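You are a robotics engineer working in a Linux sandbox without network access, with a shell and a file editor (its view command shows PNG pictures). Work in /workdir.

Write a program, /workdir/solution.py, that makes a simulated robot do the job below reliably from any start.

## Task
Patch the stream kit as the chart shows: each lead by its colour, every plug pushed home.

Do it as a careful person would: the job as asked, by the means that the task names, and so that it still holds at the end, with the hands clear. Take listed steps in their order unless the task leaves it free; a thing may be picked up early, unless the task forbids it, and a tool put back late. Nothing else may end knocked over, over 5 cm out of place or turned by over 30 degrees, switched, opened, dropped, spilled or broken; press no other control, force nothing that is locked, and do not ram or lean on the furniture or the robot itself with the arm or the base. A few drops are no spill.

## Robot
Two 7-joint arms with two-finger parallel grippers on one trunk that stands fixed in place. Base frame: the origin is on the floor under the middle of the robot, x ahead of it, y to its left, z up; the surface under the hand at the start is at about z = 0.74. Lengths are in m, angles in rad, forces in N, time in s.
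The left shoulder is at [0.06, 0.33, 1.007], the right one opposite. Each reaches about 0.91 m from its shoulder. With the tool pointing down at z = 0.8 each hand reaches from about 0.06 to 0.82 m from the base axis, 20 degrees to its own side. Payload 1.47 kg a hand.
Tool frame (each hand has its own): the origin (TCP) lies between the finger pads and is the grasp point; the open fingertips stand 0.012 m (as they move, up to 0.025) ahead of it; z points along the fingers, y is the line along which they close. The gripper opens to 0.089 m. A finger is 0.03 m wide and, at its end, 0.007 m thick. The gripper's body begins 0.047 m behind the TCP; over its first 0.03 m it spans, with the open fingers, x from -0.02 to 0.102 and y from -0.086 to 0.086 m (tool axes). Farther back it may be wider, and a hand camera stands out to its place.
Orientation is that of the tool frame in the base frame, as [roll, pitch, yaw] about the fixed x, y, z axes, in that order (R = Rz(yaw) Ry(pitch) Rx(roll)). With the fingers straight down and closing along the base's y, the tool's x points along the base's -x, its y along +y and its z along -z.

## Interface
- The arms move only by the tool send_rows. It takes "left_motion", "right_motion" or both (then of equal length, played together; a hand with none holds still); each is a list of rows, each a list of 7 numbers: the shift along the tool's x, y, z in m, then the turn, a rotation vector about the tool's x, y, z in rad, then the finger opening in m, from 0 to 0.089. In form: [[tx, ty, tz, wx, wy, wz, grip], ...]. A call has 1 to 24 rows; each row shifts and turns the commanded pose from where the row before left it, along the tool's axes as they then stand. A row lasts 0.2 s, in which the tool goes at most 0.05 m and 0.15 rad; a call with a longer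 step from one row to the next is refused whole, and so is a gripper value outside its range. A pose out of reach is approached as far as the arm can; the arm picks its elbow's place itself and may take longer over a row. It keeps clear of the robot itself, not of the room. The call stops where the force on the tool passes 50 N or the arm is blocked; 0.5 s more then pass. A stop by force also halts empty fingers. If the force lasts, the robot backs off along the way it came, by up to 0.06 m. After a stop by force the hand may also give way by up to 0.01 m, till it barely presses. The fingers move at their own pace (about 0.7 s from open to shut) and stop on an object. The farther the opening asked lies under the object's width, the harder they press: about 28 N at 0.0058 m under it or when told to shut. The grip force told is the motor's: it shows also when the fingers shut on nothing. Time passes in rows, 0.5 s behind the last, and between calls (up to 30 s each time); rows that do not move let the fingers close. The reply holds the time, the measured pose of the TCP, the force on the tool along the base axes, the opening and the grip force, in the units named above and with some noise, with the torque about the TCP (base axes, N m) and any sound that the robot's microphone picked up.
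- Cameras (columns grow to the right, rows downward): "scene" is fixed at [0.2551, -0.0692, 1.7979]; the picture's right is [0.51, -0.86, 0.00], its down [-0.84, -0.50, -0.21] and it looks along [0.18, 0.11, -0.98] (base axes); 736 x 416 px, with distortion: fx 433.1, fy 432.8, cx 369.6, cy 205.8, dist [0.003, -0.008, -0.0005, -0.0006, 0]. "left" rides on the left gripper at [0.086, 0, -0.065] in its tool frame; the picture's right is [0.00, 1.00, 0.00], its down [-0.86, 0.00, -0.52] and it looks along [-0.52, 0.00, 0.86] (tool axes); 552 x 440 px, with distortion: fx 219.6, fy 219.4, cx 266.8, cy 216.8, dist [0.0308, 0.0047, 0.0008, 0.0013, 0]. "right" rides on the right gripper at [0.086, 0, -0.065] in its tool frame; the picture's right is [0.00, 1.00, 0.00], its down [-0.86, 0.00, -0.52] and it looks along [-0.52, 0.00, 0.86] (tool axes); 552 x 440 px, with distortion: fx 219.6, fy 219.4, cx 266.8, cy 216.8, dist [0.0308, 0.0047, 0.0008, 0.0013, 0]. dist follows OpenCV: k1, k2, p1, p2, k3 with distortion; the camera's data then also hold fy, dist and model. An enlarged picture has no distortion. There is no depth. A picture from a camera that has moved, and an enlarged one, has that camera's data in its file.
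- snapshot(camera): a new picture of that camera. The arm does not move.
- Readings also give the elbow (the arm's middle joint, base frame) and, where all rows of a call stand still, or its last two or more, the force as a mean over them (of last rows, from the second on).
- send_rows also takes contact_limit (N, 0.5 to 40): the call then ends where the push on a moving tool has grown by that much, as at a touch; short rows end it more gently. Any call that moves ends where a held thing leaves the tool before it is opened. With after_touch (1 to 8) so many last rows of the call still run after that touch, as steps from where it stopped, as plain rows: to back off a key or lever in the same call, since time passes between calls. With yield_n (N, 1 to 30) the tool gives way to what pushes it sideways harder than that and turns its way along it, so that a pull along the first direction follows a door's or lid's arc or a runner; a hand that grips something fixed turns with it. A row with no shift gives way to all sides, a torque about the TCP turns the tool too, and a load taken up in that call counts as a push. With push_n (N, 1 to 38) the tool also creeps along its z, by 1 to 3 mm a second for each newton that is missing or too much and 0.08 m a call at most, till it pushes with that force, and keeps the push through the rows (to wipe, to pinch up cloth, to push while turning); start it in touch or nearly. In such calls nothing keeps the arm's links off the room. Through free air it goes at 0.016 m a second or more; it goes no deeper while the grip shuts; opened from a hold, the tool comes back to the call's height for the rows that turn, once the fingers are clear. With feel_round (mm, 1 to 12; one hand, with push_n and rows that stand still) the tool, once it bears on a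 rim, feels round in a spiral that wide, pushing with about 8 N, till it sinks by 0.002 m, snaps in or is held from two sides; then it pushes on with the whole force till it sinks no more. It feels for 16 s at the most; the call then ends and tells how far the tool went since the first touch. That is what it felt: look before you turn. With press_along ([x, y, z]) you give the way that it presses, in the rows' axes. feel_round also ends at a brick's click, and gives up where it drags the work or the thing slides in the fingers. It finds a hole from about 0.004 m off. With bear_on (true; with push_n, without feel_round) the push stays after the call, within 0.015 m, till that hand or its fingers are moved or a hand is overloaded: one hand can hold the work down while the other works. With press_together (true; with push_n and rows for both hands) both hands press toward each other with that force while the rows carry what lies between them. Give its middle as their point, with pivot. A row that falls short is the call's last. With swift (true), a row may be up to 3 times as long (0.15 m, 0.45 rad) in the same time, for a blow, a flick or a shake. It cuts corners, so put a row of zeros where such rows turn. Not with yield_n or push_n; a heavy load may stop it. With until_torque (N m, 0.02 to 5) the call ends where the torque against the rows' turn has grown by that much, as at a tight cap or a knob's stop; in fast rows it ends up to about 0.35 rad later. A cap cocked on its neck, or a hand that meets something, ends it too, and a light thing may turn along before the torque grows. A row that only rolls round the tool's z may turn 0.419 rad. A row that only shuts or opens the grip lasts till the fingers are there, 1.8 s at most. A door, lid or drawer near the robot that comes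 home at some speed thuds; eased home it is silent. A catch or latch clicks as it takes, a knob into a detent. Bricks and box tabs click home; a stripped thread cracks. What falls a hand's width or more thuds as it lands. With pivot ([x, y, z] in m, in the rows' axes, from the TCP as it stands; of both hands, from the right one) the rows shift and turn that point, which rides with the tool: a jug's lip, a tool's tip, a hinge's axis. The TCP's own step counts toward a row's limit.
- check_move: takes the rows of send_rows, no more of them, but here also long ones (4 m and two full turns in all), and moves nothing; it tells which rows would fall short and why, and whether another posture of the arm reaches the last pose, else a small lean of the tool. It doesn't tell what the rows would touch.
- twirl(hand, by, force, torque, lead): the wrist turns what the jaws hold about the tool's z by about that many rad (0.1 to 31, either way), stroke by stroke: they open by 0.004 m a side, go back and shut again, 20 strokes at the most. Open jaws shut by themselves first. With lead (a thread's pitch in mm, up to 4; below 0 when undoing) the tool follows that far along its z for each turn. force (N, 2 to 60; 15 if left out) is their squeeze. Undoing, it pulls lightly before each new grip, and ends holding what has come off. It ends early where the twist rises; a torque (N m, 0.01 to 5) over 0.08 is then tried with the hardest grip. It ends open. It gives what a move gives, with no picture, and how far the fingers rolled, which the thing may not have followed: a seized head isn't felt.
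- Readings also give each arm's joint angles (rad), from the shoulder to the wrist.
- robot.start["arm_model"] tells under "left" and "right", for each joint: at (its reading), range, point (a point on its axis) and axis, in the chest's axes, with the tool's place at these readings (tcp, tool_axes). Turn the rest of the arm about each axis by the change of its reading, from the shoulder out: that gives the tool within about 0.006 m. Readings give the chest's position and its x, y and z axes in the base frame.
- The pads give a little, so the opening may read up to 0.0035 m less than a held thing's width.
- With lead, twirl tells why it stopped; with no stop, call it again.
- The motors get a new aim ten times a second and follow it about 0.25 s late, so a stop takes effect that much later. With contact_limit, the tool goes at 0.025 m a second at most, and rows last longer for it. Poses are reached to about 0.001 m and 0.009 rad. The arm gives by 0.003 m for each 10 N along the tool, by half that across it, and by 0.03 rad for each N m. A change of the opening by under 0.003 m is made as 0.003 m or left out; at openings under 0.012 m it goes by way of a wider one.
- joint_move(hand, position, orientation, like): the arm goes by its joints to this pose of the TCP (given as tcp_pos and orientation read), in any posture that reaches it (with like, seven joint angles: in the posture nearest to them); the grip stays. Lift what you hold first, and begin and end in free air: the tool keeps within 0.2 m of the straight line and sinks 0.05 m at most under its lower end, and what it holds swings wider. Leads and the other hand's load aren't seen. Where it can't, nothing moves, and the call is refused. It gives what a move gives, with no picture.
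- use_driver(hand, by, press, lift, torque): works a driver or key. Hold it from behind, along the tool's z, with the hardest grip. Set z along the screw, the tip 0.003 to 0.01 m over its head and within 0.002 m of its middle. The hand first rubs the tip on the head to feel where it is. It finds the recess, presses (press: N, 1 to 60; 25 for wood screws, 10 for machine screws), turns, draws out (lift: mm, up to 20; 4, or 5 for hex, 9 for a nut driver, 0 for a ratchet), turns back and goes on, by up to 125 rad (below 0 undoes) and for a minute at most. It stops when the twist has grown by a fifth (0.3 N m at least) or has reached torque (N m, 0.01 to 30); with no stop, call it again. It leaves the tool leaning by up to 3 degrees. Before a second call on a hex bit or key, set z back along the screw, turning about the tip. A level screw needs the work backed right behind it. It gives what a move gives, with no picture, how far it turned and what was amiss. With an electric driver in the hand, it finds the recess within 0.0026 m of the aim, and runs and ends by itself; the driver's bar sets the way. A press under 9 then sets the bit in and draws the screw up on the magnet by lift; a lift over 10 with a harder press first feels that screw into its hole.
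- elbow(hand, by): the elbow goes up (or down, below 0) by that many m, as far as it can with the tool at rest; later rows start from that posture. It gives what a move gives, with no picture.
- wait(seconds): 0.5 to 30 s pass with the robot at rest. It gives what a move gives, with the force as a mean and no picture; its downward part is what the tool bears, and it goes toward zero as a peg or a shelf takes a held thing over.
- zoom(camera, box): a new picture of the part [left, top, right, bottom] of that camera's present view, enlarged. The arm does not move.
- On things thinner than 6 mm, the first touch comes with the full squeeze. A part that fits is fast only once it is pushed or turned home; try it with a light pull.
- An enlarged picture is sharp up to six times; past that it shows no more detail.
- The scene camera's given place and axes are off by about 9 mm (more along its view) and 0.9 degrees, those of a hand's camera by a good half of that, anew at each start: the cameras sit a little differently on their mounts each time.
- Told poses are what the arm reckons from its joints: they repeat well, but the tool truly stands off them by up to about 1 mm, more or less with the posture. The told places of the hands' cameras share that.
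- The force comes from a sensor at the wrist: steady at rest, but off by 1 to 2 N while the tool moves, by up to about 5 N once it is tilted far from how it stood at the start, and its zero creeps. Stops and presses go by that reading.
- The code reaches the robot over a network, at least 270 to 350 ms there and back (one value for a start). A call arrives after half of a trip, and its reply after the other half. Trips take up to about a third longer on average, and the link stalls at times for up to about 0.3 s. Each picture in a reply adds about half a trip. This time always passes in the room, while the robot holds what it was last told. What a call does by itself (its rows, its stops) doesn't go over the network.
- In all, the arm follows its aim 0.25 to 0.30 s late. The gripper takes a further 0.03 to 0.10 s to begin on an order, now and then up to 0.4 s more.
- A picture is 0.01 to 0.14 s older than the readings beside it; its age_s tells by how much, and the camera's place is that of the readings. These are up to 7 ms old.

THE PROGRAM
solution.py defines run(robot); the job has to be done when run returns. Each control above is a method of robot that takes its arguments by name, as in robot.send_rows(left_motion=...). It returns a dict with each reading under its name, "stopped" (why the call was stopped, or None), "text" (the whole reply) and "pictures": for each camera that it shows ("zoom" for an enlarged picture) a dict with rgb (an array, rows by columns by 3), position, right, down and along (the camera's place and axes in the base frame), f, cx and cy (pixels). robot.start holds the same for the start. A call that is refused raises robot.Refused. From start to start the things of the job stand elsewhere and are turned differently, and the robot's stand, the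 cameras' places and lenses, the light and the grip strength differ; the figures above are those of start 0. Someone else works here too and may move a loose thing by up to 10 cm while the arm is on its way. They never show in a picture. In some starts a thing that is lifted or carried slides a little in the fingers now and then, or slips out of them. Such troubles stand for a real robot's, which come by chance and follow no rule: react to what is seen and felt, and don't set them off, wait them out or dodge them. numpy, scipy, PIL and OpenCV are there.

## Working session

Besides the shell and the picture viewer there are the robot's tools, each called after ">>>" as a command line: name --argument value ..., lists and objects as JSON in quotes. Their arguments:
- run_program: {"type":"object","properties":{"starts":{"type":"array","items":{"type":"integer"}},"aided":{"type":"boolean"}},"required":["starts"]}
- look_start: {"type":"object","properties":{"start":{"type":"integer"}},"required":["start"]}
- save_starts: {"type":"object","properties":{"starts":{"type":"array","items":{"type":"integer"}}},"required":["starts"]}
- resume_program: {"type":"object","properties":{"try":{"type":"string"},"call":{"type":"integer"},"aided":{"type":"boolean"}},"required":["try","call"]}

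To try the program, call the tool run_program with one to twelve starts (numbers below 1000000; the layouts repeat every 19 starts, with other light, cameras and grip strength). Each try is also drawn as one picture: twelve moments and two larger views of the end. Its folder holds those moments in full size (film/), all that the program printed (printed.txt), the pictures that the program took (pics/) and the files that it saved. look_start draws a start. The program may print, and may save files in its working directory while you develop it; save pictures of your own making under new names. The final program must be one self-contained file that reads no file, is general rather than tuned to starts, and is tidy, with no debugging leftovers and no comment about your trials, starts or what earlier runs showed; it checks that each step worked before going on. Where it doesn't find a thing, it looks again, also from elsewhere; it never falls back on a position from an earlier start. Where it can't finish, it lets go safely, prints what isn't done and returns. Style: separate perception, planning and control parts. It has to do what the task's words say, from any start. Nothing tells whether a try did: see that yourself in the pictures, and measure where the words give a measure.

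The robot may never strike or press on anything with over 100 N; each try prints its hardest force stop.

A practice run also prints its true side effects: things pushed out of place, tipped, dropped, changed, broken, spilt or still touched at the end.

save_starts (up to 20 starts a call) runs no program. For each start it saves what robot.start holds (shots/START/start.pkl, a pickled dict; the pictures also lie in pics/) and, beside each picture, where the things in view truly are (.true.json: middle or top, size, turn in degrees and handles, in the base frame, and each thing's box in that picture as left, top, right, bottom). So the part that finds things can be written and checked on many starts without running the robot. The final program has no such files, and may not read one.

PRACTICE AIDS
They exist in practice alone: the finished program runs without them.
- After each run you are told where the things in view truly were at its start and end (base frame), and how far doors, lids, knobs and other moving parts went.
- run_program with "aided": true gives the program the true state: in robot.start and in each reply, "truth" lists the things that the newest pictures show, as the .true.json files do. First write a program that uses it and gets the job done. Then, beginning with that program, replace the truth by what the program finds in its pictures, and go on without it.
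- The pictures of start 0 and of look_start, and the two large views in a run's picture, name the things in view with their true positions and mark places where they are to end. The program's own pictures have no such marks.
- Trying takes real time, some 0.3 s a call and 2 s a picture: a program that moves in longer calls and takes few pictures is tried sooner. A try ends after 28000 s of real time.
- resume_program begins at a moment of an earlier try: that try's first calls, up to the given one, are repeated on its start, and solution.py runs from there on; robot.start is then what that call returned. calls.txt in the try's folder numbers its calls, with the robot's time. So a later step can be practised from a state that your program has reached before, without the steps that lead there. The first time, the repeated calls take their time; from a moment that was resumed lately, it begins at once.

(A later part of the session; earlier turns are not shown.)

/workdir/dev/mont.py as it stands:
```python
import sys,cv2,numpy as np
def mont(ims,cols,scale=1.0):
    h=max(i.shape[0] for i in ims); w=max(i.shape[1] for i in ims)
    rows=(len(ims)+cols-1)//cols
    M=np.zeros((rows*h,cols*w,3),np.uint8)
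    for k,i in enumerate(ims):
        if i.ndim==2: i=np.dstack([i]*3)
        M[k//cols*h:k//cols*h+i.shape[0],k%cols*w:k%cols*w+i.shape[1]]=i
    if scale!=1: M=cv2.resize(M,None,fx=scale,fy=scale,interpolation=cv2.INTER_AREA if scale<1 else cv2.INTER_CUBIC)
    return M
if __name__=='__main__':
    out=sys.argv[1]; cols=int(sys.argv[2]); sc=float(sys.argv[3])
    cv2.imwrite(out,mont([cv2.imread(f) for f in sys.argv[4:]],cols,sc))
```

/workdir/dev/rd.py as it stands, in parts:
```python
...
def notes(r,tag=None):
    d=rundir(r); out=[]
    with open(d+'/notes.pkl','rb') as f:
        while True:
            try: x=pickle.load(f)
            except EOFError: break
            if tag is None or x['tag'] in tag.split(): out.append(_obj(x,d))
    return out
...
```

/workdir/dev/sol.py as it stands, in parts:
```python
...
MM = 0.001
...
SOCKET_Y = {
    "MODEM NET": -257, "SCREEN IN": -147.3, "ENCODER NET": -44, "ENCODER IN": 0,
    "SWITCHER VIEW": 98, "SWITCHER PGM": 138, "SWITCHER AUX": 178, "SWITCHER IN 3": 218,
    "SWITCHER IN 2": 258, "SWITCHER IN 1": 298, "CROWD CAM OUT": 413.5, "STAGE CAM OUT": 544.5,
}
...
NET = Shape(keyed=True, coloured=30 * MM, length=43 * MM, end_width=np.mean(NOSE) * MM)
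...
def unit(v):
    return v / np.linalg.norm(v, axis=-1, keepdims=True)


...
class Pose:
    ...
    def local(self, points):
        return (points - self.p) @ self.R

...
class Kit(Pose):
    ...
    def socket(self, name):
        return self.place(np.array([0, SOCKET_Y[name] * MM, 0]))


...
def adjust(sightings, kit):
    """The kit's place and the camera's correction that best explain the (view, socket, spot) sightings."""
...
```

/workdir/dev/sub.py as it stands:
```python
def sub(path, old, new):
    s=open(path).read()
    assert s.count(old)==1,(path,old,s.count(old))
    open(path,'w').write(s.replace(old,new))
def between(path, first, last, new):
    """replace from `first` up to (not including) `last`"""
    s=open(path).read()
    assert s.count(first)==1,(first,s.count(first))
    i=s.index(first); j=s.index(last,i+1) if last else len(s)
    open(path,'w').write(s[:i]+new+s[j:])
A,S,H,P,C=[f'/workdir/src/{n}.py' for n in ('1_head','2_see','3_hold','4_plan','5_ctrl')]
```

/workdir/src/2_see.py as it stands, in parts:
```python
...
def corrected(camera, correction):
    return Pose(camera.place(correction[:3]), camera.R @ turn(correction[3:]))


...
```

>>> run_program --starts '[26,27,100,101,102,103,104,105,106,107,108,109]' --aided true

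```text
start 26: the program ran to its end; ended at 76 s after 52 calls; force stops 0; side effects: none; picture: runs/030_start26/film.png
truly, at the start (base frame, m): red lead middle [0.362, 0.062, 0.743]; red plug middle [0.322, 0.196, 0.747], turned 83.0 degrees; red plug middle [0.383, 0.199, 0.748], turned -36.0 degrees; blue lead middle [0.374, 0.233, 0.743]; blue plug middle [0.315, 0.358, 0.747], turned 62.0 degrees; blue plug middle [0.36, 0.371, 0.747], turned 32.0 degrees; yellow lead middle [0.305, -0.143, 0.743]; yellow plug middle [0.255, -0.014, 0.747], turned -166.0 degrees; yellow plug middle [0.291, -0.008, 0.747], turned 41.0 degrees; green lead middle [0.359, -0.226, 0.744]; green plug middle [0.363, -0.088, 0.747], turned 177.0 degrees; green plug middle [0.397, -0.096, 0.747], turned 77.0 degrees; purple lead middle [0.328, -0.325, 0.744]; purple plug middle [0.243, -0.222, 0.747], turned 122.0 degrees; purple plug middle [0.281, -0.21, 0.748], turned -55.0 degrees
truly, at the end (base frame, m): red lead middle [0.362, 0.062, 0.743]; red plug middle [0.322, 0.196, 0.747], turned 83.0 degrees; red plug middle [0.383, 0.199, 0.748], turned -36.0 degrees; blue lead middle [0.374, 0.233, 0.743]; blue plug middle [0.315, 0.358, 0.747], turned 62.0 degrees; blue plug middle [0.36, 0.371, 0.747], turned 32.0 degrees; yellow lead middle [0.305, -0.143, 0.743]; yellow plug middle [0.291, -0.008, 0.747], turned 41.0 degrees; green lead middle [0.359, -0.226, 0.744]; green plug middle [0.363, -0.088, 0.747], turned 177.0 degrees; green plug middle [0.397, -0.096, 0.747], turned 77.0 degrees; purple lead middle [0.328, -0.325, 0.744]; patch chart middle [0.739, -0.11, 0.873], turned -79.0 degrees
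right [ 0.4618 -0.1789  0.7851] -0.035605075153447886 [ 2.3389  1.1571  9.4349  4.9766 -0.0578 -5.1584]
left [ 0.4611 -0.1781  0.7851] 0.032068095920006784 [-1.8985 11.536   8.4047 -0.3385 -2.8125 -6.8632]

start 27: the program ran to its end; ended at 77 s after 50 calls; force stops 0; side effects: none; picture: runs/030_start27/film.png
truly, at the start (base frame, m): red lead middle [0.464, 0.047, 0.743]; red plug middle [0.468, 0.185, 0.747], turned 28.0 degrees; red plug middle [0.513, 0.176, 0.747], turned 13.0 degrees; blue lead middle [0.377, 0.23, 0.743]; blue plug middle [0.404, 0.365, 0.747], turned 5.0 degrees; blue plug middle [0.447, 0.349, 0.747], turned -11.0 degrees; yellow lead middle [0.36, -0.058, 0.743]; yellow plug middle [0.333, 0.078, 0.747], turned 20.0 degrees; yellow plug middle [0.38, 0.079, 0.747], turned 164.0 degrees; green lead middle [0.445, -0.193, 0.743]; green plug middle [0.452, -0.056, 0.747], turned 25.0 degrees; green plug middle [0.497, -0.065, 0.747], turned 74.0 degrees; purple lead middle [0.369, -0.331, 0.743]; purple plug middle [0.33, -0.207, 0.747], turned -78.0 degrees; purple plug middle [0.376, -0.202, 0.747], turned -90.0 degrees
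truly, at the end (base frame, m): red lead middle [0.464, 0.047, 0.743]; red plug middle [0.468, 0.185, 0.747], turned 28.0 degrees; red plug middle [0.513, 0.176, 0.747], turned 13.0 degrees; blue lead middle [0.377, 0.23, 0.743]; blue plug middle [0.404, 0.365, 0.747], turned 5.0 degrees; blue plug middle [0.447, 0.349, 0.747], turned -11.0 degrees; yellow lead middle [0.36, -0.058, 0.743]; yellow plug middle [0.333, 0.078, 0.747], turned 20.0 degrees; yellow plug middle [0.38, 0.079, 0.747], turned 164.0 degrees; green lead middle [0.445, -0.193, 0.743]; green plug middle [0.452, -0.056, 0.747], turned 25.0 degrees; green plug middle [0.497, -0.065, 0.747], turned 74.0 degrees; purple lead middle [0.369, -0.331, 0.743]; purple plug middle [0.33, -0.207, 0.747], turned -78.0 degrees; purple plug middle [0.376, -0.202, 0.747], turned -90.0 degrees; patch chart middle [0.811, -0.015, 0.873], turned -81.0 degrees
right [ 0.5624 -0.1779  0.7851] 0.019297576207898216 [  1.4976   3.3462 -14.0368  -5.1696   6.7807  -3.019 ]
left [ 0.5619 -0.178   0.785 ] -0.06922714202662136 [  5.3645   1.6363 -15.2148  -1.2059  -5.9803   4.5141]

start 100: the program ran to its end; ended at 77 s after 52 calls; force stops 0; side effects: none; picture: runs/030_start100/film.png
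truly, at the start (base frame, m): red lead middle [0.503, 0.126, 0.743]; red plug middle [0.517, 0.263, 0.747], turned 65.0 degrees; red plug middle [0.561, 0.251, 0.747], turned 8.0 degrees; blue lead middle [0.431, 0.224, 0.743]; blue plug middle [0.426, 0.352, 0.747], turned 26.0 degrees; blue plug middle [0.472, 0.349, 0.747], turned 2.0 degrees; yellow lead middle [0.379, 0.008, 0.743]; yellow plug middle [0.389, 0.145, 0.747], turned -3.0 degrees; yellow plug middle [0.434, 0.134, 0.747], turned 160.0 degrees; green lead middle [0.54, -0.166, 0.743]; green plug middle [0.48, -0.042, 0.747], turned 36.0 degrees; green plug middle [0.524, -0.029, 0.747], turned 70.0 degrees; purple lead middle [0.395, -0.354, 0.743]; purple plug middle [0.39, -0.224, 0.747], turned -93.0 degrees; purple plug middle [0.436, -0.231, 0.747], turned -105.0 degrees
truly, at the end (base frame, m): red lead middle [0.503, 0.126, 0.743]; red plug middle [0.517, 0.263, 0.747], turned 65.0 degrees; red plug middle [0.561, 0.251, 0.747], turned 8.0 degrees; blue lead middle [0.431, 0.224, 0.743]; blue plug middle [0.426, 0.352, 0.747], turned 26.0 degrees; blue plug middle [0.472, 0.349, 0.747], turned 2.0 degrees; yellow lead middle [0.379, 0.008, 0.743]; yellow plug middle [0.389, 0.145, 0.747], turned -3.0 degrees; yellow plug middle [0.434, 0.134, 0.747], turned 160.0 degrees; green lead middle [0.54, -0.166, 0.743]; green plug middle [0.48, -0.042, 0.747], turned 36.0 degrees; green plug middle [0.524, -0.029, 0.747], turned 70.0 degrees; purple lead middle [0.395, -0.354, 0.743]; purple plug middle [0.39, -0.224, 0.747], turned -93.0 degrees; purple plug middle [0.436, -0.231, 0.747], turned -105.0 degrees; patch chart middle [0.871, 0.065, 0.873], turned -102.0 degrees
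right [ 0.6118 -0.1278  0.7851] 0.026871679195215648 [ 1.1826 -1.0197  2.6103  1.7928  2.8363 -7.2011]
left [ 0.6117 -0.1279  0.785 ] -0.06621182260241687 [ -3.789    2.3909  -4.5326   1.5613  -7.6264 -12.7252]

start 101: the program ran to its end; ended at 79 s after 52 calls; force stops 0; side effects: none; picture: runs/030_start101/film.png
truly, at the start (base frame, m): red lead middle [0.347, 0.151, 0.743]; red plug middle [0.347, 0.289, 0.747], turned 21.0 degrees; red plug middle [0.392, 0.281, 0.747], turned 61.0 degrees; blue lead middle [0.232, 0.291, 0.743]; blue plug middle [0.244, 0.429, 0.747], turned -7.0 degrees; blue plug middle [0.289, 0.418, 0.747], turned 1.0 degrees; yellow lead middle [0.257, -0.047, 0.743]; yellow plug middle [0.249, 0.091, 0.747], turned 120.0 degrees; yellow plug middle [0.294, 0.086, 0.747], turned 154.0 degrees; green lead middle [0.4, -0.191, 0.743]; green plug middle [0.352, -0.065, 0.747], turned 26.0 degrees; green plug middle [0.396, -0.052, 0.747], turned -177.0 degrees; purple lead middle [0.246, -0.31, 0.743]; purple plug middle [0.227, -0.182, 0.747], turned -87.0 degrees; purple plug middle [0.273, -0.184, 0.747], turned -98.0 degrees; patch chart middle [0.721, 0.083, 0.873], turned -96.0 degrees
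truly, at the end (base frame, m): red lead middle [0.347, 0.151, 0.743]; red plug middle [0.347, 0.289, 0.747], turned 21.0 degrees; red plug middle [0.392, 0.281, 0.747], turned 61.0 degrees; blue lead middle [0.232, 0.291, 0.743]; blue plug middle [0.244, 0.429, 0.747], turned -7.0 degrees; blue plug middle [0.289, 0.418, 0.747], turned 1.0 degrees; yellow lead middle [0.257, -0.047, 0.743]; yellow plug middle [0.249, 0.091, 0.747], turned 120.0 degrees; yellow plug middle [0.294, 0.086, 0.747], turned 154.0 degrees; green lead middle [0.4, -0.191, 0.743]; green plug middle [0.352, -0.065, 0.747], turned 26.0 degrees; green plug middle [0.396, -0.052, 0.747], turned -177.0 degrees; purple lead middle [0.246, -0.31, 0.743]; purple plug middle [0.227, -0.182, 0.747], turned -87.0 degrees; purple plug middle [0.273, -0.184, 0.747], turned -98.0 degrees; patch chart middle [0.721, 0.083, 0.873], turned -96.0 degrees
right [ 0.4622 -0.1273  0.7851] 0.0014426947153853595 [ 2.8065 -3.2802 -7.864  -0.8622  4.8816 -1.5377]
left [ 0.4612 -0.1273  0.785 ] -0.04553444005069448 [-0.4928 -2.961  -0.6706 -2.2284 -0.744   2.4203]

start 102: the program ran to its end; ended at 85 s after 54 calls; force stops 0; side effects: none; picture: runs/030_start102/film.png
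truly, at the start (base frame, m): red lead middle [0.362, 0.062, 0.743]; red plug middle [0.322, 0.196, 0.747], turned 83.0 degrees; red plug middle [0.383, 0.199, 0.748], turned -36.0 degrees; blue lead middle [0.374, 0.233, 0.743]; blue plug middle [0.315, 0.358, 0.747], turned 62.0 degrees; blue plug middle [0.36, 0.371, 0.747], turned 32.0 degrees; yellow lead middle [0.305, -0.143, 0.743]; yellow plug middle [0.255, -0.014, 0.747], turned -166.0 degrees; yellow plug middle [0.291, -0.008, 0.747], turned 41.0 degrees; green lead middle [0.359, -0.226, 0.744]; green plug middle [0.363, -0.088, 0.747], turned 177.0 degrees; green plug middle [0.397, -0.096, 0.747], turned 77.0 degrees; purple lead middle [0.328, -0.325, 0.744]; purple plug middle [0.243, -0.222, 0.747], turned 122.0 degrees; purple plug middle [0.281, -0.21, 0.748], turned -55.0 degrees; patch chart middle [0.739, -0.11, 0.873], turned -79.0 degrees
truly, at the end (base frame, m): red lead middle [0.362, 0.062, 0.743]; red plug middle [0.322, 0.196, 0.747], turned 83.0 degrees; red plug middle [0.383, 0.199, 0.748], turned -36.0 degrees; blue lead middle [0.374, 0.233, 0.743]; blue plug middle [0.315, 0.358, 0.747], turned 62.0 degrees; blue plug middle [0.36, 0.371, 0.747], turned 32.0 degrees; yellow lead middle [0.305, -0.143, 0.743]; yellow plug middle [0.255, -0.014, 0.747], turned -166.0 degrees; yellow plug middle [0.291, -0.008, 0.747], turned 41.0 degrees; green lead middle [0.359, -0.226, 0.744]; green plug middle [0.363, -0.088, 0.747], turned 177.0 degrees; green plug middle [0.397, -0.096, 0.747], turned 77.0 degrees; purple lead middle [0.328, -0.325, 0.744]; purple plug middle [0.243, -0.222, 0.747], turned 122.0 degrees; purple plug middle [0.281, -0.21, 0.748], turned -55.0 degrees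; patch chart middle [0.739, -0.11, 0.873], turned -79.0 degrees
right [ 0.4621 -0.1781  0.785 ] -0.07012051374682099 [ 1.4729  0.5705 -1.1891 -8.7363  0.6142  0.1065]
left [ 0.4619 -0.1768  0.785 ] 0.00016105406800133383 [-1.3262 -3.9315 -2.1143 -5.6327 -3.8547  2.6146]

start 103: the program ran to its end; ended at 77 s after 50 calls; force stops 0; side effects: none; picture: runs/030_start103/film.png
truly, at the start (base frame, m): red lead middle [0.464, 0.047, 0.743]; red plug middle [0.468, 0.185, 0.747], turned 28.0 degrees; red plug middle [0.513, 0.176, 0.747], turned 13.0 degrees; blue lead middle [0.377, 0.23, 0.743]; blue plug middle [0.404, 0.365, 0.747], turned 5.0 degrees; blue plug middle [0.447, 0.349, 0.747], turned -11.0 degrees; yellow lead middle [0.36, -0.058, 0.743]; yellow plug middle [0.333, 0.078, 0.747], turned 20.0 degrees; yellow plug middle [0.38, 0.079, 0.747], turned 164.0 degrees; green lead middle [0.445, -0.193, 0.743]; green plug middle [0.452, -0.056, 0.747], turned 25.0 degrees; green plug middle [0.497, -0.065, 0.747], turned 74.0 degrees; purple lead middle [0.368, -0.331, 0.743]; purple plug middle [0.33, -0.207, 0.747], turned -78.0 degrees; purple plug middle [0.376, -0.202, 0.747], turned -90.0 degrees
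truly, at the end (base frame, m): red lead middle [0.464, 0.047, 0.743]; red plug middle [0.468, 0.185, 0.747], turned 28.0 degrees; red plug middle [0.513, 0.176, 0.747], turned 13.0 degrees; blue lead middle [0.377, 0.23, 0.743]; blue plug middle [0.404, 0.365, 0.747], turned 5.0 degrees; blue plug middle [0.447, 0.349, 0.747], turned -11.0 degrees; yellow lead middle [0.36, -0.058, 0.743]; yellow plug middle [0.333, 0.078, 0.747], turned 20.0 degrees; yellow plug middle [0.38, 0.079, 0.747], turned 164.0 degrees; green lead middle [0.445, -0.193, 0.743]; green plug middle [0.452, -0.056, 0.747], turned 25.0 degrees; green plug middle [0.497, -0.065, 0.747], turned 74.0 degrees; purple lead middle [0.368, -0.331, 0.743]; purple plug middle [0.33, -0.207, 0.747], turned -78.0 degrees; purple plug middle [0.376, -0.202, 0.747], turned -90.0 degrees; patch chart middle [0.811, -0.015, 0.873], turned -81.0 degrees
right [ 0.5615 -0.1782  0.7846] -0.0281631867764656 [-2.4507  5.061  -8.7709 12.9752 22.0866 -6.29  ]
left [ 0.5634 -0.1781  0.7849] 0.04924057352505916 [-3.0634 -0.0503 -4.0535  4.1093  0.2303  5.7831]

start 104: the program ran to its end; ended at 83 s after 52 calls; force stops 0; side effects: none; picture: runs/030_start104/film.png
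truly, at the start (base frame, m): red lead middle [0.401, -0.016, 0.743]; red plug middle [0.356, 0.108, 0.747], turned 37.0 degrees; red plug middle [0.399, 0.124, 0.747], turned 32.0 degrees; blue lead middle [0.27, 0.092, 0.743]; blue plug middle [0.299, 0.227, 0.747], turned 14.0 degrees; yellow lead middle [0.255, -0.154, 0.743]; green lead middle [0.407, -0.279, 0.743]; green plug middle [0.36, -0.159, 0.747], turned 42.0 degrees; green plug middle [0.401, -0.138, 0.747], turned 166.0 degrees; purple lead middle [0.322, -0.402, 0.743]; purple plug middle [0.27, -0.287, 0.747], turned -67.0 degrees; purple plug middle [0.315, -0.269, 0.747], turned 98.0 degrees; patch chart middle [0.651, 0.029, 0.873], turned -90.0 degrees; gaffer tape roll middle [0.77, -0.51, 0.764], turned -90.0 degrees
truly, at the end (base frame, m): red lead middle [0.401, -0.016, 0.743]; red plug middle [0.356, 0.108, 0.747], turned 37.0 degrees; red plug middle [0.399, 0.124, 0.747], turned 32.0 degrees; blue lead middle [0.27, 0.092, 0.743]; blue plug middle [0.299, 0.227, 0.747], turned 14.0 degrees; yellow lead middle [0.255, -0.154, 0.743]; yellow plug middle [0.229, -0.019, 0.747], turned 104.0 degrees; yellow plug middle [0.274, -0.017, 0.747], turned 166.0 degrees; green lead middle [0.407, -0.279, 0.743]; green plug middle [0.36, -0.159, 0.747], turned 42.0 degrees; green plug middle [0.401, -0.138, 0.747], turned 166.0 degrees; purple lead middle [0.322, -0.402, 0.743]; purple plug middle [0.27, -0.287, 0.747], turned -67.0 degrees; purple plug middle [0.315, -0.269, 0.747], turned 98.0 degrees; patch chart middle [0.651, 0.029, 0.873], turned -90.0 degrees
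right [ 0.4626 -0.2273  0.7849] 0.056537267901333406 [-4.1808  3.9048 -1.0323  3.9035  7.7908 -4.392 ]
left [ 0.4622 -0.2281  0.785 ] -0.03818499440427637 [-5.5373  2.5548  1.9711  8.8931 -0.0301 -2.5259]

start 105: the program ran to its end; ended at 81 s after 52 calls; force stops 0; side effects: none; picture: runs/030_start105/film.png
truly, at the start (base frame, m): red lead middle [0.387, 0.02, 0.743]; red plug middle [0.34, 0.15, 0.747], turned 23.0 degrees; red plug middle [0.385, 0.158, 0.747], turned 32.0 degrees; blue lead middle [0.289, 0.132, 0.743]; blue plug middle [0.307, 0.269, 0.747], turned 6.0 degrees; blue plug middle [0.351, 0.256, 0.747], turned -7.0 degrees; yellow lead middle [0.249, -0.177, 0.743]; yellow plug middle [0.237, -0.039, 0.747], turned 72.0 degrees; yellow plug middle [0.283, -0.043, 0.747], turned 142.0 degrees; green lead middle [0.398, -0.257, 0.743]; green plug middle [0.34, -0.137, 0.747], turned 32.0 degrees; green plug middle [0.382, -0.118, 0.747], turned -171.0 degrees; purple lead middle [0.226, -0.439, 0.743]; purple plug middle [0.234, -0.31, 0.747], turned -9.0 degrees; purple plug middle [0.278, -0.32, 0.747], turned -98.0 degrees; patch chart middle [0.681, 0.03, 0.873], turned -93.0 degrees
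truly, at the end (base frame, m): red lead middle [0.387, 0.02, 0.743]; red plug middle [0.34, 0.15, 0.747], turned 23.0 degrees; red plug middle [0.385, 0.158, 0.747], turned 32.0 degrees; blue lead middle [0.289, 0.132, 0.743]; blue plug middle [0.307, 0.269, 0.747], turned 6.0 degrees; blue plug middle [0.351, 0.256, 0.747], turned -7.0 degrees; yellow lead middle [0.249, -0.177, 0.743]; yellow plug middle [0.237, -0.039, 0.747], turned 72.0 degrees; yellow plug middle [0.283, -0.043, 0.747], turned 142.0 degrees; green lead middle [0.398, -0.257, 0.743]; green plug middle [0.34, -0.137, 0.747], turned 32.0 degrees; green plug middle [0.382, -0.118, 0.747], turned -171.0 degrees; purple lead middle [0.226, -0.439, 0.743]; purple plug middle [0.234, -0.31, 0.747], turned -9.0 degrees; purple plug middle [0.278, -0.32, 0.747], turned -98.0 degrees; patch chart middle [0.681, 0.03, 0.873], turned -93.0 degrees
right [ 0.4617 -0.2275  0.785 ] 0.030313005850439837 [ 6.1977 -2.1881 -7.6259 -0.259  10.5196  2.8544]
left [ 0.4622 -0.2268  0.785 ] -0.013370987704364158 [ 0.8266  2.9425 -1.4455 10.9168  1.8718  0.6072]

start 106: the program ran to its end; ended at 77 s after 52 calls; force stops 0; side effects: none; picture: runs/030_start106/film.png
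truly, at the start (base frame, m): red lead middle [0.438, 0.193, 0.743]; red plug middle [0.447, 0.331, 0.747], turned 12.0 degrees; red plug middle [0.492, 0.32, 0.747], turned 38.0 degrees; blue lead middle [0.324, 0.354, 0.742]; blue plug middle [0.381, 0.479, 0.747], turned -34.0 degrees; blue plug middle [0.419, 0.453, 0.747], turned -34.0 degrees; yellow lead middle [0.393, 0.024, 0.743]; yellow plug middle [0.338, 0.15, 0.747], turned 167.0 degrees; yellow plug middle [0.382, 0.161, 0.747], turned 156.0 degrees; green lead middle [0.441, -0.111, 0.743]; green plug middle [0.471, 0.024, 0.747], turned 154.0 degrees; green plug middle [0.514, 0.006, 0.747], turned 47.0 degrees; purple lead middle [0.469, -0.276, 0.743]; purple plug middle [0.471, -0.146, 0.747], turned -89.0 degrees; purple plug middle [0.516, -0.155, 0.747], turned -110.0 degrees; patch chart middle [0.808, -0.006, 0.873], turned -93.0 degrees
truly, at the end (base frame, m): red lead middle [0.438, 0.193, 0.743]; red plug middle [0.447, 0.331, 0.747], turned 12.0 degrees; red plug middle [0.492, 0.32, 0.747], turned 38.0 degrees; blue lead middle [0.324, 0.354, 0.742]; blue plug middle [0.381, 0.479, 0.747], turned -34.0 degrees; blue plug middle [0.419, 0.453, 0.747], turned -34.0 degrees; yellow lead middle [0.393, 0.024, 0.743]; yellow plug middle [0.338, 0.15, 0.747], turned 167.0 degrees; yellow plug middle [0.382, 0.161, 0.747], turned 156.0 degrees; green lead middle [0.441, -0.111, 0.743]; green plug middle [0.471, 0.024, 0.747], turned 154.0 degrees; green plug middle [0.514, 0.006, 0.747], turned 47.0 degrees; purple lead middle [0.469, -0.276, 0.743]; purple plug middle [0.471, -0.146, 0.747], turned -89.0 degrees; purple plug middle [0.516, -0.155, 0.747], turned -110.0 degrees; patch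 chart middle [0.808, -0.006, 0.873], turned -93.0 degrees
right [ 0.5628 -0.0785  0.7851] -0.06438722827800292 [ 2.6354  2.5943 -0.4192  2.4309 -2.9421  1.9892]
left [ 0.5629 -0.079   0.785 ] 0.001104061383269176 [-3.2222  2.461   1.07    3.7673 -0.4866  4.667 ]

start 107: the program ran to its end; ended at 74 s after 52 calls; force stops 0; side effects: none; picture: runs/030_start107/film.png
truly, at the start (base frame, m): red lead middle [0.433, 0.135, 0.743]; red plug middle [0.378, 0.26, 0.747], turned 27.0 degrees; red plug middle [0.422, 0.274, 0.747], turned 30.0 degrees; blue lead middle [0.261, 0.274, 0.741]; blue plug middle [0.309, 0.403, 0.747], turned -30.0 degrees; blue plug middle [0.349, 0.38, 0.747], turned -30.0 degrees; yellow lead middle [0.35, -0.08, 0.743]; yellow plug middle [0.317, 0.054, 0.747], turned 149.0 degrees; yellow plug middle [0.363, 0.057, 0.747], turned 152.0 degrees; green lead middle [0.399, -0.221, 0.743]; green plug middle [0.393, -0.083, 0.747], turned 160.0 degrees; green plug middle [0.438, -0.089, 0.747], turned 115.0 degrees; purple lead middle [0.282, -0.4, 0.743]; purple plug middle [0.3, -0.272, 0.747], turned -102.0 degrees; purple plug middle [0.344, -0.286, 0.747], turned -108.0 degrees; patch chart middle [0.758, -0.105, 0.873], turned -85.0 degrees
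truly, at the end (base frame, m): red lead middle [0.433, 0.135, 0.743]; red plug middle [0.378, 0.26, 0.747], turned 27.0 degrees; red plug middle [0.422, 0.274, 0.747], turned 30.0 degrees; blue lead middle [0.261, 0.274, 0.741]; blue plug middle [0.309, 0.403, 0.747], turned -30.0 degrees; blue plug middle [0.349, 0.38, 0.747], turned -30.0 degrees; yellow lead middle [0.35, -0.08, 0.743]; yellow plug middle [0.317, 0.054, 0.747], turned 149.0 degrees; yellow plug middle [0.363, 0.057, 0.747], turned 152.0 degrees; green lead middle [0.399, -0.221, 0.743]; green plug middle [0.393, -0.083, 0.747], turned 160.0 degrees; green plug middle [0.438, -0.089, 0.747], turned 115.0 degrees; purple lead middle [0.282, -0.4, 0.743]; purple plug middle [0.3, -0.272, 0.747], turned -102.0 degrees; purple plug middle [0.344, -0.286, 0.747], turned -108.0 degrees; patch chart middle [0.758, -0.105, 0.873], turned -85.0 degrees
right [ 0.5131 -0.1784  0.7851] 0.014651305384688182 [-0.2094  0.8222 -7.0915  0.7218 -1.4006 13.2516]
left [ 0.5142 -0.1789  0.785 ] 0.028761064115156804 [ 3.1438 -2.4063 -2.1628 -6.5983 -6.0542  5.6127]

start 108: the program ran to its end; ended at 80 s after 52 calls; force stops 0; side effects: none; picture: runs/030_start108/film.png
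truly, at the start (base frame, m): red lead middle [0.553, 0.044, 0.743]; red plug middle [0.511, 0.169, 0.747], turned 35.0 degrees; red plug middle [0.554, 0.184, 0.747], turned 33.0 degrees; blue lead middle [0.502, 0.288, 0.743]; blue plug middle [0.414, 0.394, 0.747], turned 53.0 degrees; blue plug middle [0.453, 0.417, 0.747], turned 40.0 degrees; yellow lead middle [0.476, -0.113, 0.744]; yellow plug middle [0.407, 0.007, 0.747], turned -160.0 degrees; yellow plug middle [0.45, 0.022, 0.747], turned -160.0 degrees; green lead middle [0.515, -0.235, 0.745]; green plug middle [0.524, -0.143, 0.747], turned -159.0 degrees; green plug middle [0.536, -0.117, 0.747], turned -157.0 degrees; purple lead middle [0.442, -0.409, 0.743]; purple plug middle [0.402, -0.286, 0.747], turned -71.0 degrees; purple plug middle [0.447, -0.28, 0.747], turned -91.0 degrees
truly, at the end (base frame, m): red lead middle [0.553, 0.044, 0.743]; red plug middle [0.511, 0.169, 0.747], turned 35.0 degrees; red plug middle [0.554, 0.184, 0.747], turned 33.0 degrees; blue lead middle [0.502, 0.288, 0.743]; blue plug middle [0.414, 0.394, 0.747], turned 53.0 degrees; blue plug middle [0.453, 0.417, 0.747], turned 40.0 degrees; yellow lead middle [0.476, -0.113, 0.744]; yellow plug middle [0.407, 0.007, 0.747], turned -160.0 degrees; yellow plug middle [0.45, 0.022, 0.747], turned -160.0 degrees; green lead middle [0.515, -0.235, 0.745]; green plug middle [0.524, -0.143, 0.747], turned -159.0 degrees; green plug middle [0.536, -0.117, 0.747], turned -157.0 degrees; purple lead middle [0.442, -0.409, 0.743]; purple plug middle [0.402, -0.286, 0.747], turned -71.0 degrees; purple plug middle [0.447, -0.28, 0.747], turned -91.0 degrees; patch chart middle [0.839, -0.127, 0.873], turned -77.0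 degrees
right [ 0.6122 -0.1775  0.785 ] 0.03542206567342404 [-1.0825 -0.9825 -1.1209 -2.447  -3.8799  3.7751]
left [ 0.6128 -0.1784  0.785 ] -0.006157757937761252 [ 1.0136 -0.6881 -3.5469  2.5781  2.7964 -6.5868]

start 109: the program ran to its end; ended at 81 s after 52 calls; force stops 0; side effects: none; picture: runs/030_start109/film.png
truly, at the start (base frame, m): red lead middle [0.442, 0.174, 0.743]; red plug middle [0.462, 0.313, 0.747], turned 118.0 degrees; red plug middle [0.502, 0.289, 0.747], turned -19.0 degrees; blue lead middle [0.43, 0.37, 0.743]; blue plug middle [0.389, 0.481, 0.747], turned 65.0 degrees; blue plug middle [0.426, 0.508, 0.747], turned 41.0 degrees; yellow lead middle [0.359, -0.006, 0.743]; yellow plug middle [0.36, 0.132, 0.747], turned 142.0 degrees; yellow plug middle [0.405, 0.124, 0.747], turned 76.0 degrees; green lead middle [0.46, -0.149, 0.743]; green plug middle [0.463, -0.009, 0.747], turned -10.0 degrees; green plug middle [0.507, -0.024, 0.747], turned 142.0 degrees; purple lead middle [0.415, -0.291, 0.743]; purple plug middle [0.367, -0.17, 0.747], turned -69.0 degrees; purple plug middle [0.412, -0.161, 0.747], turned -72.0 degrees
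truly, at the end (base frame, m): red lead middle [0.442, 0.174, 0.743]; red plug middle [0.462, 0.313, 0.747], turned 118.0 degrees; red plug middle [0.502, 0.289, 0.747], turned -19.0 degrees; blue lead middle [0.43, 0.37, 0.743]; blue plug middle [0.389, 0.481, 0.747], turned 65.0 degrees; blue plug middle [0.426, 0.508, 0.747], turned 41.0 degrees; yellow lead middle [0.359, -0.006, 0.743]; yellow plug middle [0.36, 0.132, 0.747], turned 142.0 degrees; yellow plug middle [0.405, 0.124, 0.747], turned 76.0 degrees; green lead middle [0.46, -0.149, 0.743]; green plug middle [0.463, -0.009, 0.747], turned -10.0 degrees; green plug middle [0.507, -0.024, 0.747], turned 142.0 degrees; purple lead middle [0.415, -0.291, 0.743]; purple plug middle [0.367, -0.17, 0.747], turned -69.0 degrees; purple plug middle [0.412, -0.161, 0.747], turned -72.0 degrees; patch chart middle [0.812, 0.19, 0.873], turned -105.0 degrees
right [ 0.5626 -0.0772  0.7864] 0.11618079995896764 [-0.0181 -4.5534  2.8817  1.7355  5.2523 10.6606]
left [ 0.563  -0.0786  0.785 ] 0.06550048623273315 [-4.3225 -6.5544 10.2092  3.884   7.5315  2.7417]
```

```bash
cd /workdir; cat > dev/calres.py <<'EOF'
import sys; sys.path.insert(0,'/workdir/dev')
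from rd import *
for r in sys.argv[1:]:
    for x in notes(r,'cal'):
        k=x['kit']; c=x['correction']; out=[]
        for v,name,spot in x['sightings']:
            ray=unit(v.camera.local(spot))
            off=np.cross(corrected(v.told,c).local(k.socket(name)),ray)
            out.append((v.n,name,np.linalg.norm(off)/MM))
        res=np.array([o[2] for o in out])
        print(r,x['side'],len(out),'views',len({o[0] for o in out}),'rms %.2f max %.2f'%(np.sqrt((res**2).mean()),res.max()),[(n,nm,round(e,1)) for n,nm,e in out if e>0.6], 'z',k.p[2].round(4))
EOF
python3 dev/calres.py 30.26 30.27 30.{100..109}; grep socket runs/030_start109/dbg.txt | head -70
```

```text
30.26 right 23 views 10 rms 0.21 max 0.44 [] z 0.7851
30.26 left 28 views 10 rms 0.32 max 1.26 [(44, 'STAGE CAM OUT', np.float64(1.3))] z 0.7851
30.27 right 22 views 10 rms 0.18 max 0.51 [] z 0.7851
30.27 left 28 views 10 rms 0.30 max 0.99 [(42, 'STAGE CAM OUT', np.float64(1.0))] z 0.785
30.100 right 23 views 10 rms 0.18 max 0.33 [] z 0.7851
30.100 left 29 views 10 rms 0.31 max 1.26 [(44, 'STAGE CAM OUT', np.float64(1.3))] z 0.785
30.101 right 23 views 10 rms 0.20 max 0.40 [] z 0.7851
30.101 left 29 views 10 rms 0.33 max 1.36 [(44, 'STAGE CAM OUT', np.float64(1.4))] z 0.785
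30.102 right 23 views 10 rms 0.29 max 0.66 [(13, 'SWITCHER VIEW', np.float64(0.7))] z 0.785
30.102 left 29 views 10 rms 0.36 max 1.36 [(46, 'STAGE CAM OUT', np.float64(1.4))] z 0.785
30.103 right 23 views 10 rms 0.44 max 1.05 [(13, 'SWITCHER VIEW', np.float64(1.0)), (13, 'SWITCHER PGM', np.float64(0.8)), (15, 'SWITCHER PGM', np.float64(0.8)), (15, 'SWITCHER AUX', np.float64(0.7))] z 0.7846
30.103 left 29 views 10 rms 0.35 max 1.56 [(42, 'STAGE CAM OUT', np.float64(1.6))] z 0.7849
30.104 right 23 views 10 rms 0.23 max 0.61 [(31, 'MODEM NET', np.float64(0.6))] z 0.7849
30.104 left 29 views 10 rms 0.42 max 1.72 [(34, 'CROWD CAM OUT', np.float64(0.8)), (44, 'STAGE CAM OUT', np.float64(1.7))] z 0.785
30.105 right 23 views 10 rms 0.21 max 0.40 [] z 0.785
30.105 left 29 views 10 rms 0.31 max 1.53 [(44, 'STAGE CAM OUT', np.float64(1.5))] z 0.785
30.106 right 23 views 10 rms 0.17 max 0.33 [] z 0.7851
30.106 left 29 views 10 rms 0.29 max 1.50 [(44, 'STAGE CAM OUT', np.float64(1.5))] z 0.785
30.107 right 23 views 10 rms 0.30 max 0.49 [] z 0.7851
30.107 left 29 views 10 rms 0.38 max 0.98 [(44, 'STAGE CAM OUT', np.float64(0.8)), (50, 'SWITCHER IN 2', np.float64(1.0)), (50, 'SWITCHER IN 1', np.float64(0.9))] z 0.785
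30.108 right 23 views 10 rms 0.14 max 0.31 [] z 0.785
30.108 left 29 views 10 rms 0.36 max 1.53 [(34, 'CROWD CAM OUT', np.float64(0.9)), (44, 'STAGE CAM OUT', np.float64(1.5))] z 0.785
30.109 right 23 views 10 rms 0.31 max 0.89 [(31, 'MODEM NET', np.float64(0.9))] z 0.7864
30.109 left 28 views 10 rms 0.30 max 1.36 [(44, 'STAGE CAM OUT', np.float64(1.4))] z 0.785
[ 11   18.2]       socket ENCODER IN 1.64 [17.55 -1.95]
[ 11   18.2]       socket SWITCHER VIEW 1.74 [-1.5  1.8]
[ 13   20.1]       socket ENCODER IN 1.67 [-1.05  0.6 ]
[ 15   23.9]       socket SWITCHER VIEW 1.71 [-0.3  -3.75]
[ 15   23.9]       socket SWITCHER PGM 1.73 [-0.45 -2.25]
[ 15   23.9]       socket SWITCHER AUX 1.68 [-0.6  -0.75]
[ 17   27.4]       socket SWITCHER PGM 1.7 [1.05 0.9 ]
[ 17   27.4]       socket SWITCHER AUX 1.72 [0.6 1.5]
[ 17   27.4]       socket SWITCHER IN 3 1.7 [0.15 2.1 ]
[ 19   30.2]       socket SWITCHER VIEW 1.73 [-1.65 -0.3 ]
[ 19   30.2]       socket SWITCHER PGM 1.7 [-1.8 -0.3]
[ 21   34.1]       socket SWITCHER VIEW 1.71 [0.9  0.15]
[ 21   34.1]       socket SWITCHER PGM 1.7 [0.9  0.45]
[ 21   34.1]       socket SWITCHER AUX 1.69 [0.9  0.75]
[ 21   34.1]       socket SWITCHER IN 3 1.7 [0.9 0.6]
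[ 23   37.8]       socket SCREEN IN 1.68 [-1.05  0.15]
[ 25   40.2]       socket SWITCHER VIEW 1.69 [ 0.6 -0.6]
[ 25   40.2]       socket SWITCHER PGM 1.7 [ 0.3 -0.6]
[ 25   40.2]       socket SWITCHER AUX 1.71 [ 0.15 -0.6 ]
[ 27   42.6]       socket ENCODER NET 1.61 [ 0.15 -0.6 ]
[ 27   42.6]       socket ENCODER IN 1.57 [ 0.3  -0.45]
[ 29   45.4]       socket SWITCHER PGM 1.68 [-0.15  0.3 ]
[ 29   45.4]       socket SWITCHER AUX 1.69 [-0.15  0.3 ]
[ 29   45.4]       socket SWITCHER IN 3 1.69 [-0.3  0.3]
[ 31   48.6]       socket MODEM NET 1.62 [-0.9  -0.75]
[ 34   54.5]       socket CROWD CAM OUT 1.68 [ 7.05 -5.85]
[ 36   57.7]       socket SWITCHER AUX 1.67 [-1.95 -3.9 ]
[ 36   57.7]       socket SWITCHER IN 3 1.75 [-1.8 -1.5]
[ 36   57.7]       socket SWITCHER IN 2 1.72 [-1.65  0.75]
[ 36   57.7]       socket SWITCHER IN 1 1.67 [-1.5   2.85]
[ 38   60.7]       socket SWITCHER IN 2 1.7 [-0.3  0.3]
[ 38   60.7]       socket SWITCHER IN 1 1.72 [-0.45  0.  ]
[ 40   63.1]       socket SWITCHER PGM 1.6 [0.15 0.45]
[ 40   63.1]       socket SWITCHER AUX 1.75 [0.   0.45]
[ 40   63.1]       socket SWITCHER IN 3 1.72 [-0.15  0.45]
[ 40   63.1]       socket SWITCHER IN 2 1.74 [-0.45  0.3 ]
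[ 42   66.3]       socket SWITCHER AUX 1.54 [0.3  0.15]
[ 42   66.3]       socket SWITCHER IN 3 1.7 [0.3  0.15]
[ 42   66.3]       socket SWITCHER IN 2 1.73 [0.15 0.  ]
[ 42   66.3]       socket SWITCHER IN 1 1.72 [0.15 0.15]
[ 44   68.9]       socket STAGE CAM OUT 1.66 [ 0.3 -1.5]
[ 46   72.1]       socket SWITCHER AUX 1.74 [-0.3  0.3]
[ 46   72.1]       socket SWITCHER IN 3 1.77 [-0.45  0.3 ]
[ 46   72.1]       socket SWITCHER IN 2 1.75 [-0.45  0.3 ]
[ 48   75.2]       socket SWITCHER AUX 1.58 [ 0.   -0.15]
[ 48   75.2]       socket SWITCHER IN 3 1.73 [0. 0.]
[ 48   75.2]       socket SWITCHER IN 2 1.48 [0.   0.15]
[ 48   75.2]       socket SWITCHER IN 1 1.7 [0.   0.15]
[ 50   78.0]       socket SWITCHER IN 2 1.74 [-0.15  0.  ]
[ 50   78.0]       socket SWITCHER IN 1 1.73 [-0.15  0.  ]
[ 52   80.3]       socket SWITCHER PGM 1.69 [0.15 0.  ]
[ 52   80.3]       socket SWITCHER AUX 1.72 [0.15 0.  ]
[ 52   80.3]       socket SWITCHER IN 3 1.73 [0. 0.]
```

```bash
cd /workdir; cat > /tmp/sy.py <<'EOF'
import sys; sys.path.insert(0,'/workdir/dev')
from rd import *
import sol
cals=[x for s in [26,27,*range(100,110)] for x in notes(f'30.{s}','cal')]
for it in range(8):
    acc={n:[] for n in SOCKET_Y}
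    for x in cals:
        k,c=adjust(x['sightings'],x['start'])
        for v,name,spot in x['sightings']:
            cam=corrected(v.told,c); ray=cam.R@unit(v.camera.local(spot))
            p=cam.p+ray*(k.p[2]-cam.p[2])/ray[2]
            acc[name].append((k.local(p)-[0,SOCKET_Y[name]*MM,0])[:2]/MM)
    if it in (0,7):
        for n,a in acc.items(): print(n,round(SOCKET_Y[n],2),len(a),np.mean(a,0).round(2),np.std(a,0).round(2))
        print()
    for n in ('MODEM NET','SCREEN IN','CROWD CAM OUT','STAGE CAM OUT','ENCODER NET'):
        SOCKET_Y[n]+=np.mean(acc[n],0)[1]
EOF
python3 /tmp/sy.py
```

```text
MODEM NET -257 12 [-0.09 -0.21] [0.19 0.25]
SCREEN IN -147.3 12 [-0.   0.2] [0.11 0.14]
ENCODER NET -44 12 [ 0.   -0.14] [0.14 0.22]
ENCODER IN 0 24 [ 0.04 -0.05] [0.11 0.14]
SWITCHER VIEW 98 47 [ 0.05 -0.01] [0.18 0.21]
SWITCHER PGM 138 107 [0.01 0.01] [0.18 0.16]
SWITCHER AUX 178 130 [-0.  0.] [0.15 0.16]
SWITCHER IN 3 218 108 [-0.02  0.02] [0.14 0.15]
SWITCHER IN 2 258 84 [-0.    0.06] [0.18 0.17]
SWITCHER IN 1 298 60 [-0.02  0.09] [0.21 0.17]
CROWD CAM OUT 413.5 12 [ 0.07 -0.46] [0.14 0.21]
STAGE CAM OUT 544.5 12 [ 0.05 -1.37] [0.11 0.24]

MODEM NET -257.22 12 [-0.09 -0.  ] [0.18 0.25]
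SCREEN IN -147.1 12 [-0. -0.] [0.11 0.14]
ENCODER NET -44.15 12 [-0. -0.] [0.14 0.22]
ENCODER IN 0 24 [ 0.03 -0.05] [0.11 0.14]
SWITCHER VIEW 98 47 [ 0.05 -0.02] [0.18 0.21]
SWITCHER PGM 138 107 [0.01 0.  ] [0.18 0.16]
SWITCHER AUX 178 130 [-0.   -0.01] [0.15 0.17]
SWITCHER IN 3 218 108 [-0.02 -0.  ] [0.14 0.15]
SWITCHER IN 2 258 84 [-0.    0.02] [0.18 0.17]
SWITCHER IN 1 298 60 [-0.03  0.05] [0.21 0.17]
CROWD CAM OUT 413.01 12 [ 0.05 -0.  ] [0.14 0.21]
STAGE CAM OUT 543.09 12 [ 0.01 -0.  ] [0.11 0.22]
```

```bash
cd /workdir; for d in runs/024_start*; do awk '/=====/{n=$(NF-2)" "$(NF-1)" "$NF} /socket off/{ if (n ~ /STAGE|CROWD/) print n, $0}' $d/dbg.txt; done | cut -c1-90 | sort | head -30
python3 - <<'EOF'
import sys; sys.path.insert(0,'/workdir/dev')
from sub import *
sub(A,'"SCREEN IN": -147.3','"SCREEN IN": -147')
sub(A,'"CROWD CAM OUT": 413.5, "STAGE CAM OUT": 544.5','"CROWD CAM OUT": 413, "STAGE CAM OUT": 543')
EOF
python3 dev/mont.py v/a.png 4 0.62 runs/026_start32/pics/*right.png runs/028_start32/pics/*right.png runs/029_start32/pics/16[58]_right.png
```

```text
CROWD CAM OUT [1072 2025.8]    socket off [0.4304 0.0132 0.1473] 1
CROWD CAM OUT [414  872.9]    socket off [ 0.2638 -0.2812 -0.0503] 2
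CROWD CAM OUT [421  933.8]    socket off [ 0.4024 -0.1786  0.4668] 1
CROWD CAM OUT [426  910.6]    socket off [-0.3522 -0.3208  0.3592] 1
CROWD CAM OUT [461 1007.6]    socket off [ 0.0151 -0.0486  0.0822] 1
CROWD CAM OUT [479 1034.9]    socket off [-0.1565 -0.2095  0.1965] 1
CROWD CAM OUT [484 1040.8]    socket off [-0.1629 -0.3125  0.2809] 1
CROWD CAM OUT [498 1123.5]    socket off [-0.3603 -0.2345  0.1802] 1
CROWD CAM OUT [524 1141.8]    socket off [-0.1211 -0.1839  0.1727] 1
CROWD CAM OUT [565 1296.9]    socket off [ 0.1938 -0.1142  0.1997] 1
CROWD CAM OUT [674 1513.9]    socket off [ 0.0782  0.0185 -0.1268] 2
CROWD CAM OUT [803 1790.9]    socket off [-0.2473 -0.0587 -0.1381] 1
STAGE CAM OUT [1190 2256.2]    socket off [-0.031  -0.2767  0.4296] 1
STAGE CAM OUT [453  955.0]    socket off [-0.0893 -0.2064  0.3341] 1
STAGE CAM OUT [459 1017.0]    socket off [-0.2829 -0.3097  0.3163] 1
STAGE CAM OUT [465  995.3]    socket off [-0.5135 -0.567   0.6221] 1
STAGE CAM OUT [500 1088.5]    socket off [-0.0358 -0.2673  0.4101] 1
STAGE CAM OUT [538 1211.0]    socket off [-0.3965 -0.3821  0.4231] 1
STAGE CAM OUT [541 1166.1]    socket off [-0.2904 -0.1905  0.1907] 1
STAGE CAM OUT [544 1176.1]    socket off [-0.2774 -0.616   0.787 ] 1
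STAGE CAM OUT [584 1276.0]    socket off [-0.4239 -0.269   0.2558] 1
STAGE CAM OUT [603 1379.8]    socket off [-0.1716 -0.7284  0.9232] 1
STAGE CAM OUT [650 1470.3]    socket off [-0.3196 -0.5002  0.573 ] 1
STAGE CAM OUT [732 1641.1]    socket off [-0.2927 -0.3032  0.3736] 1
```

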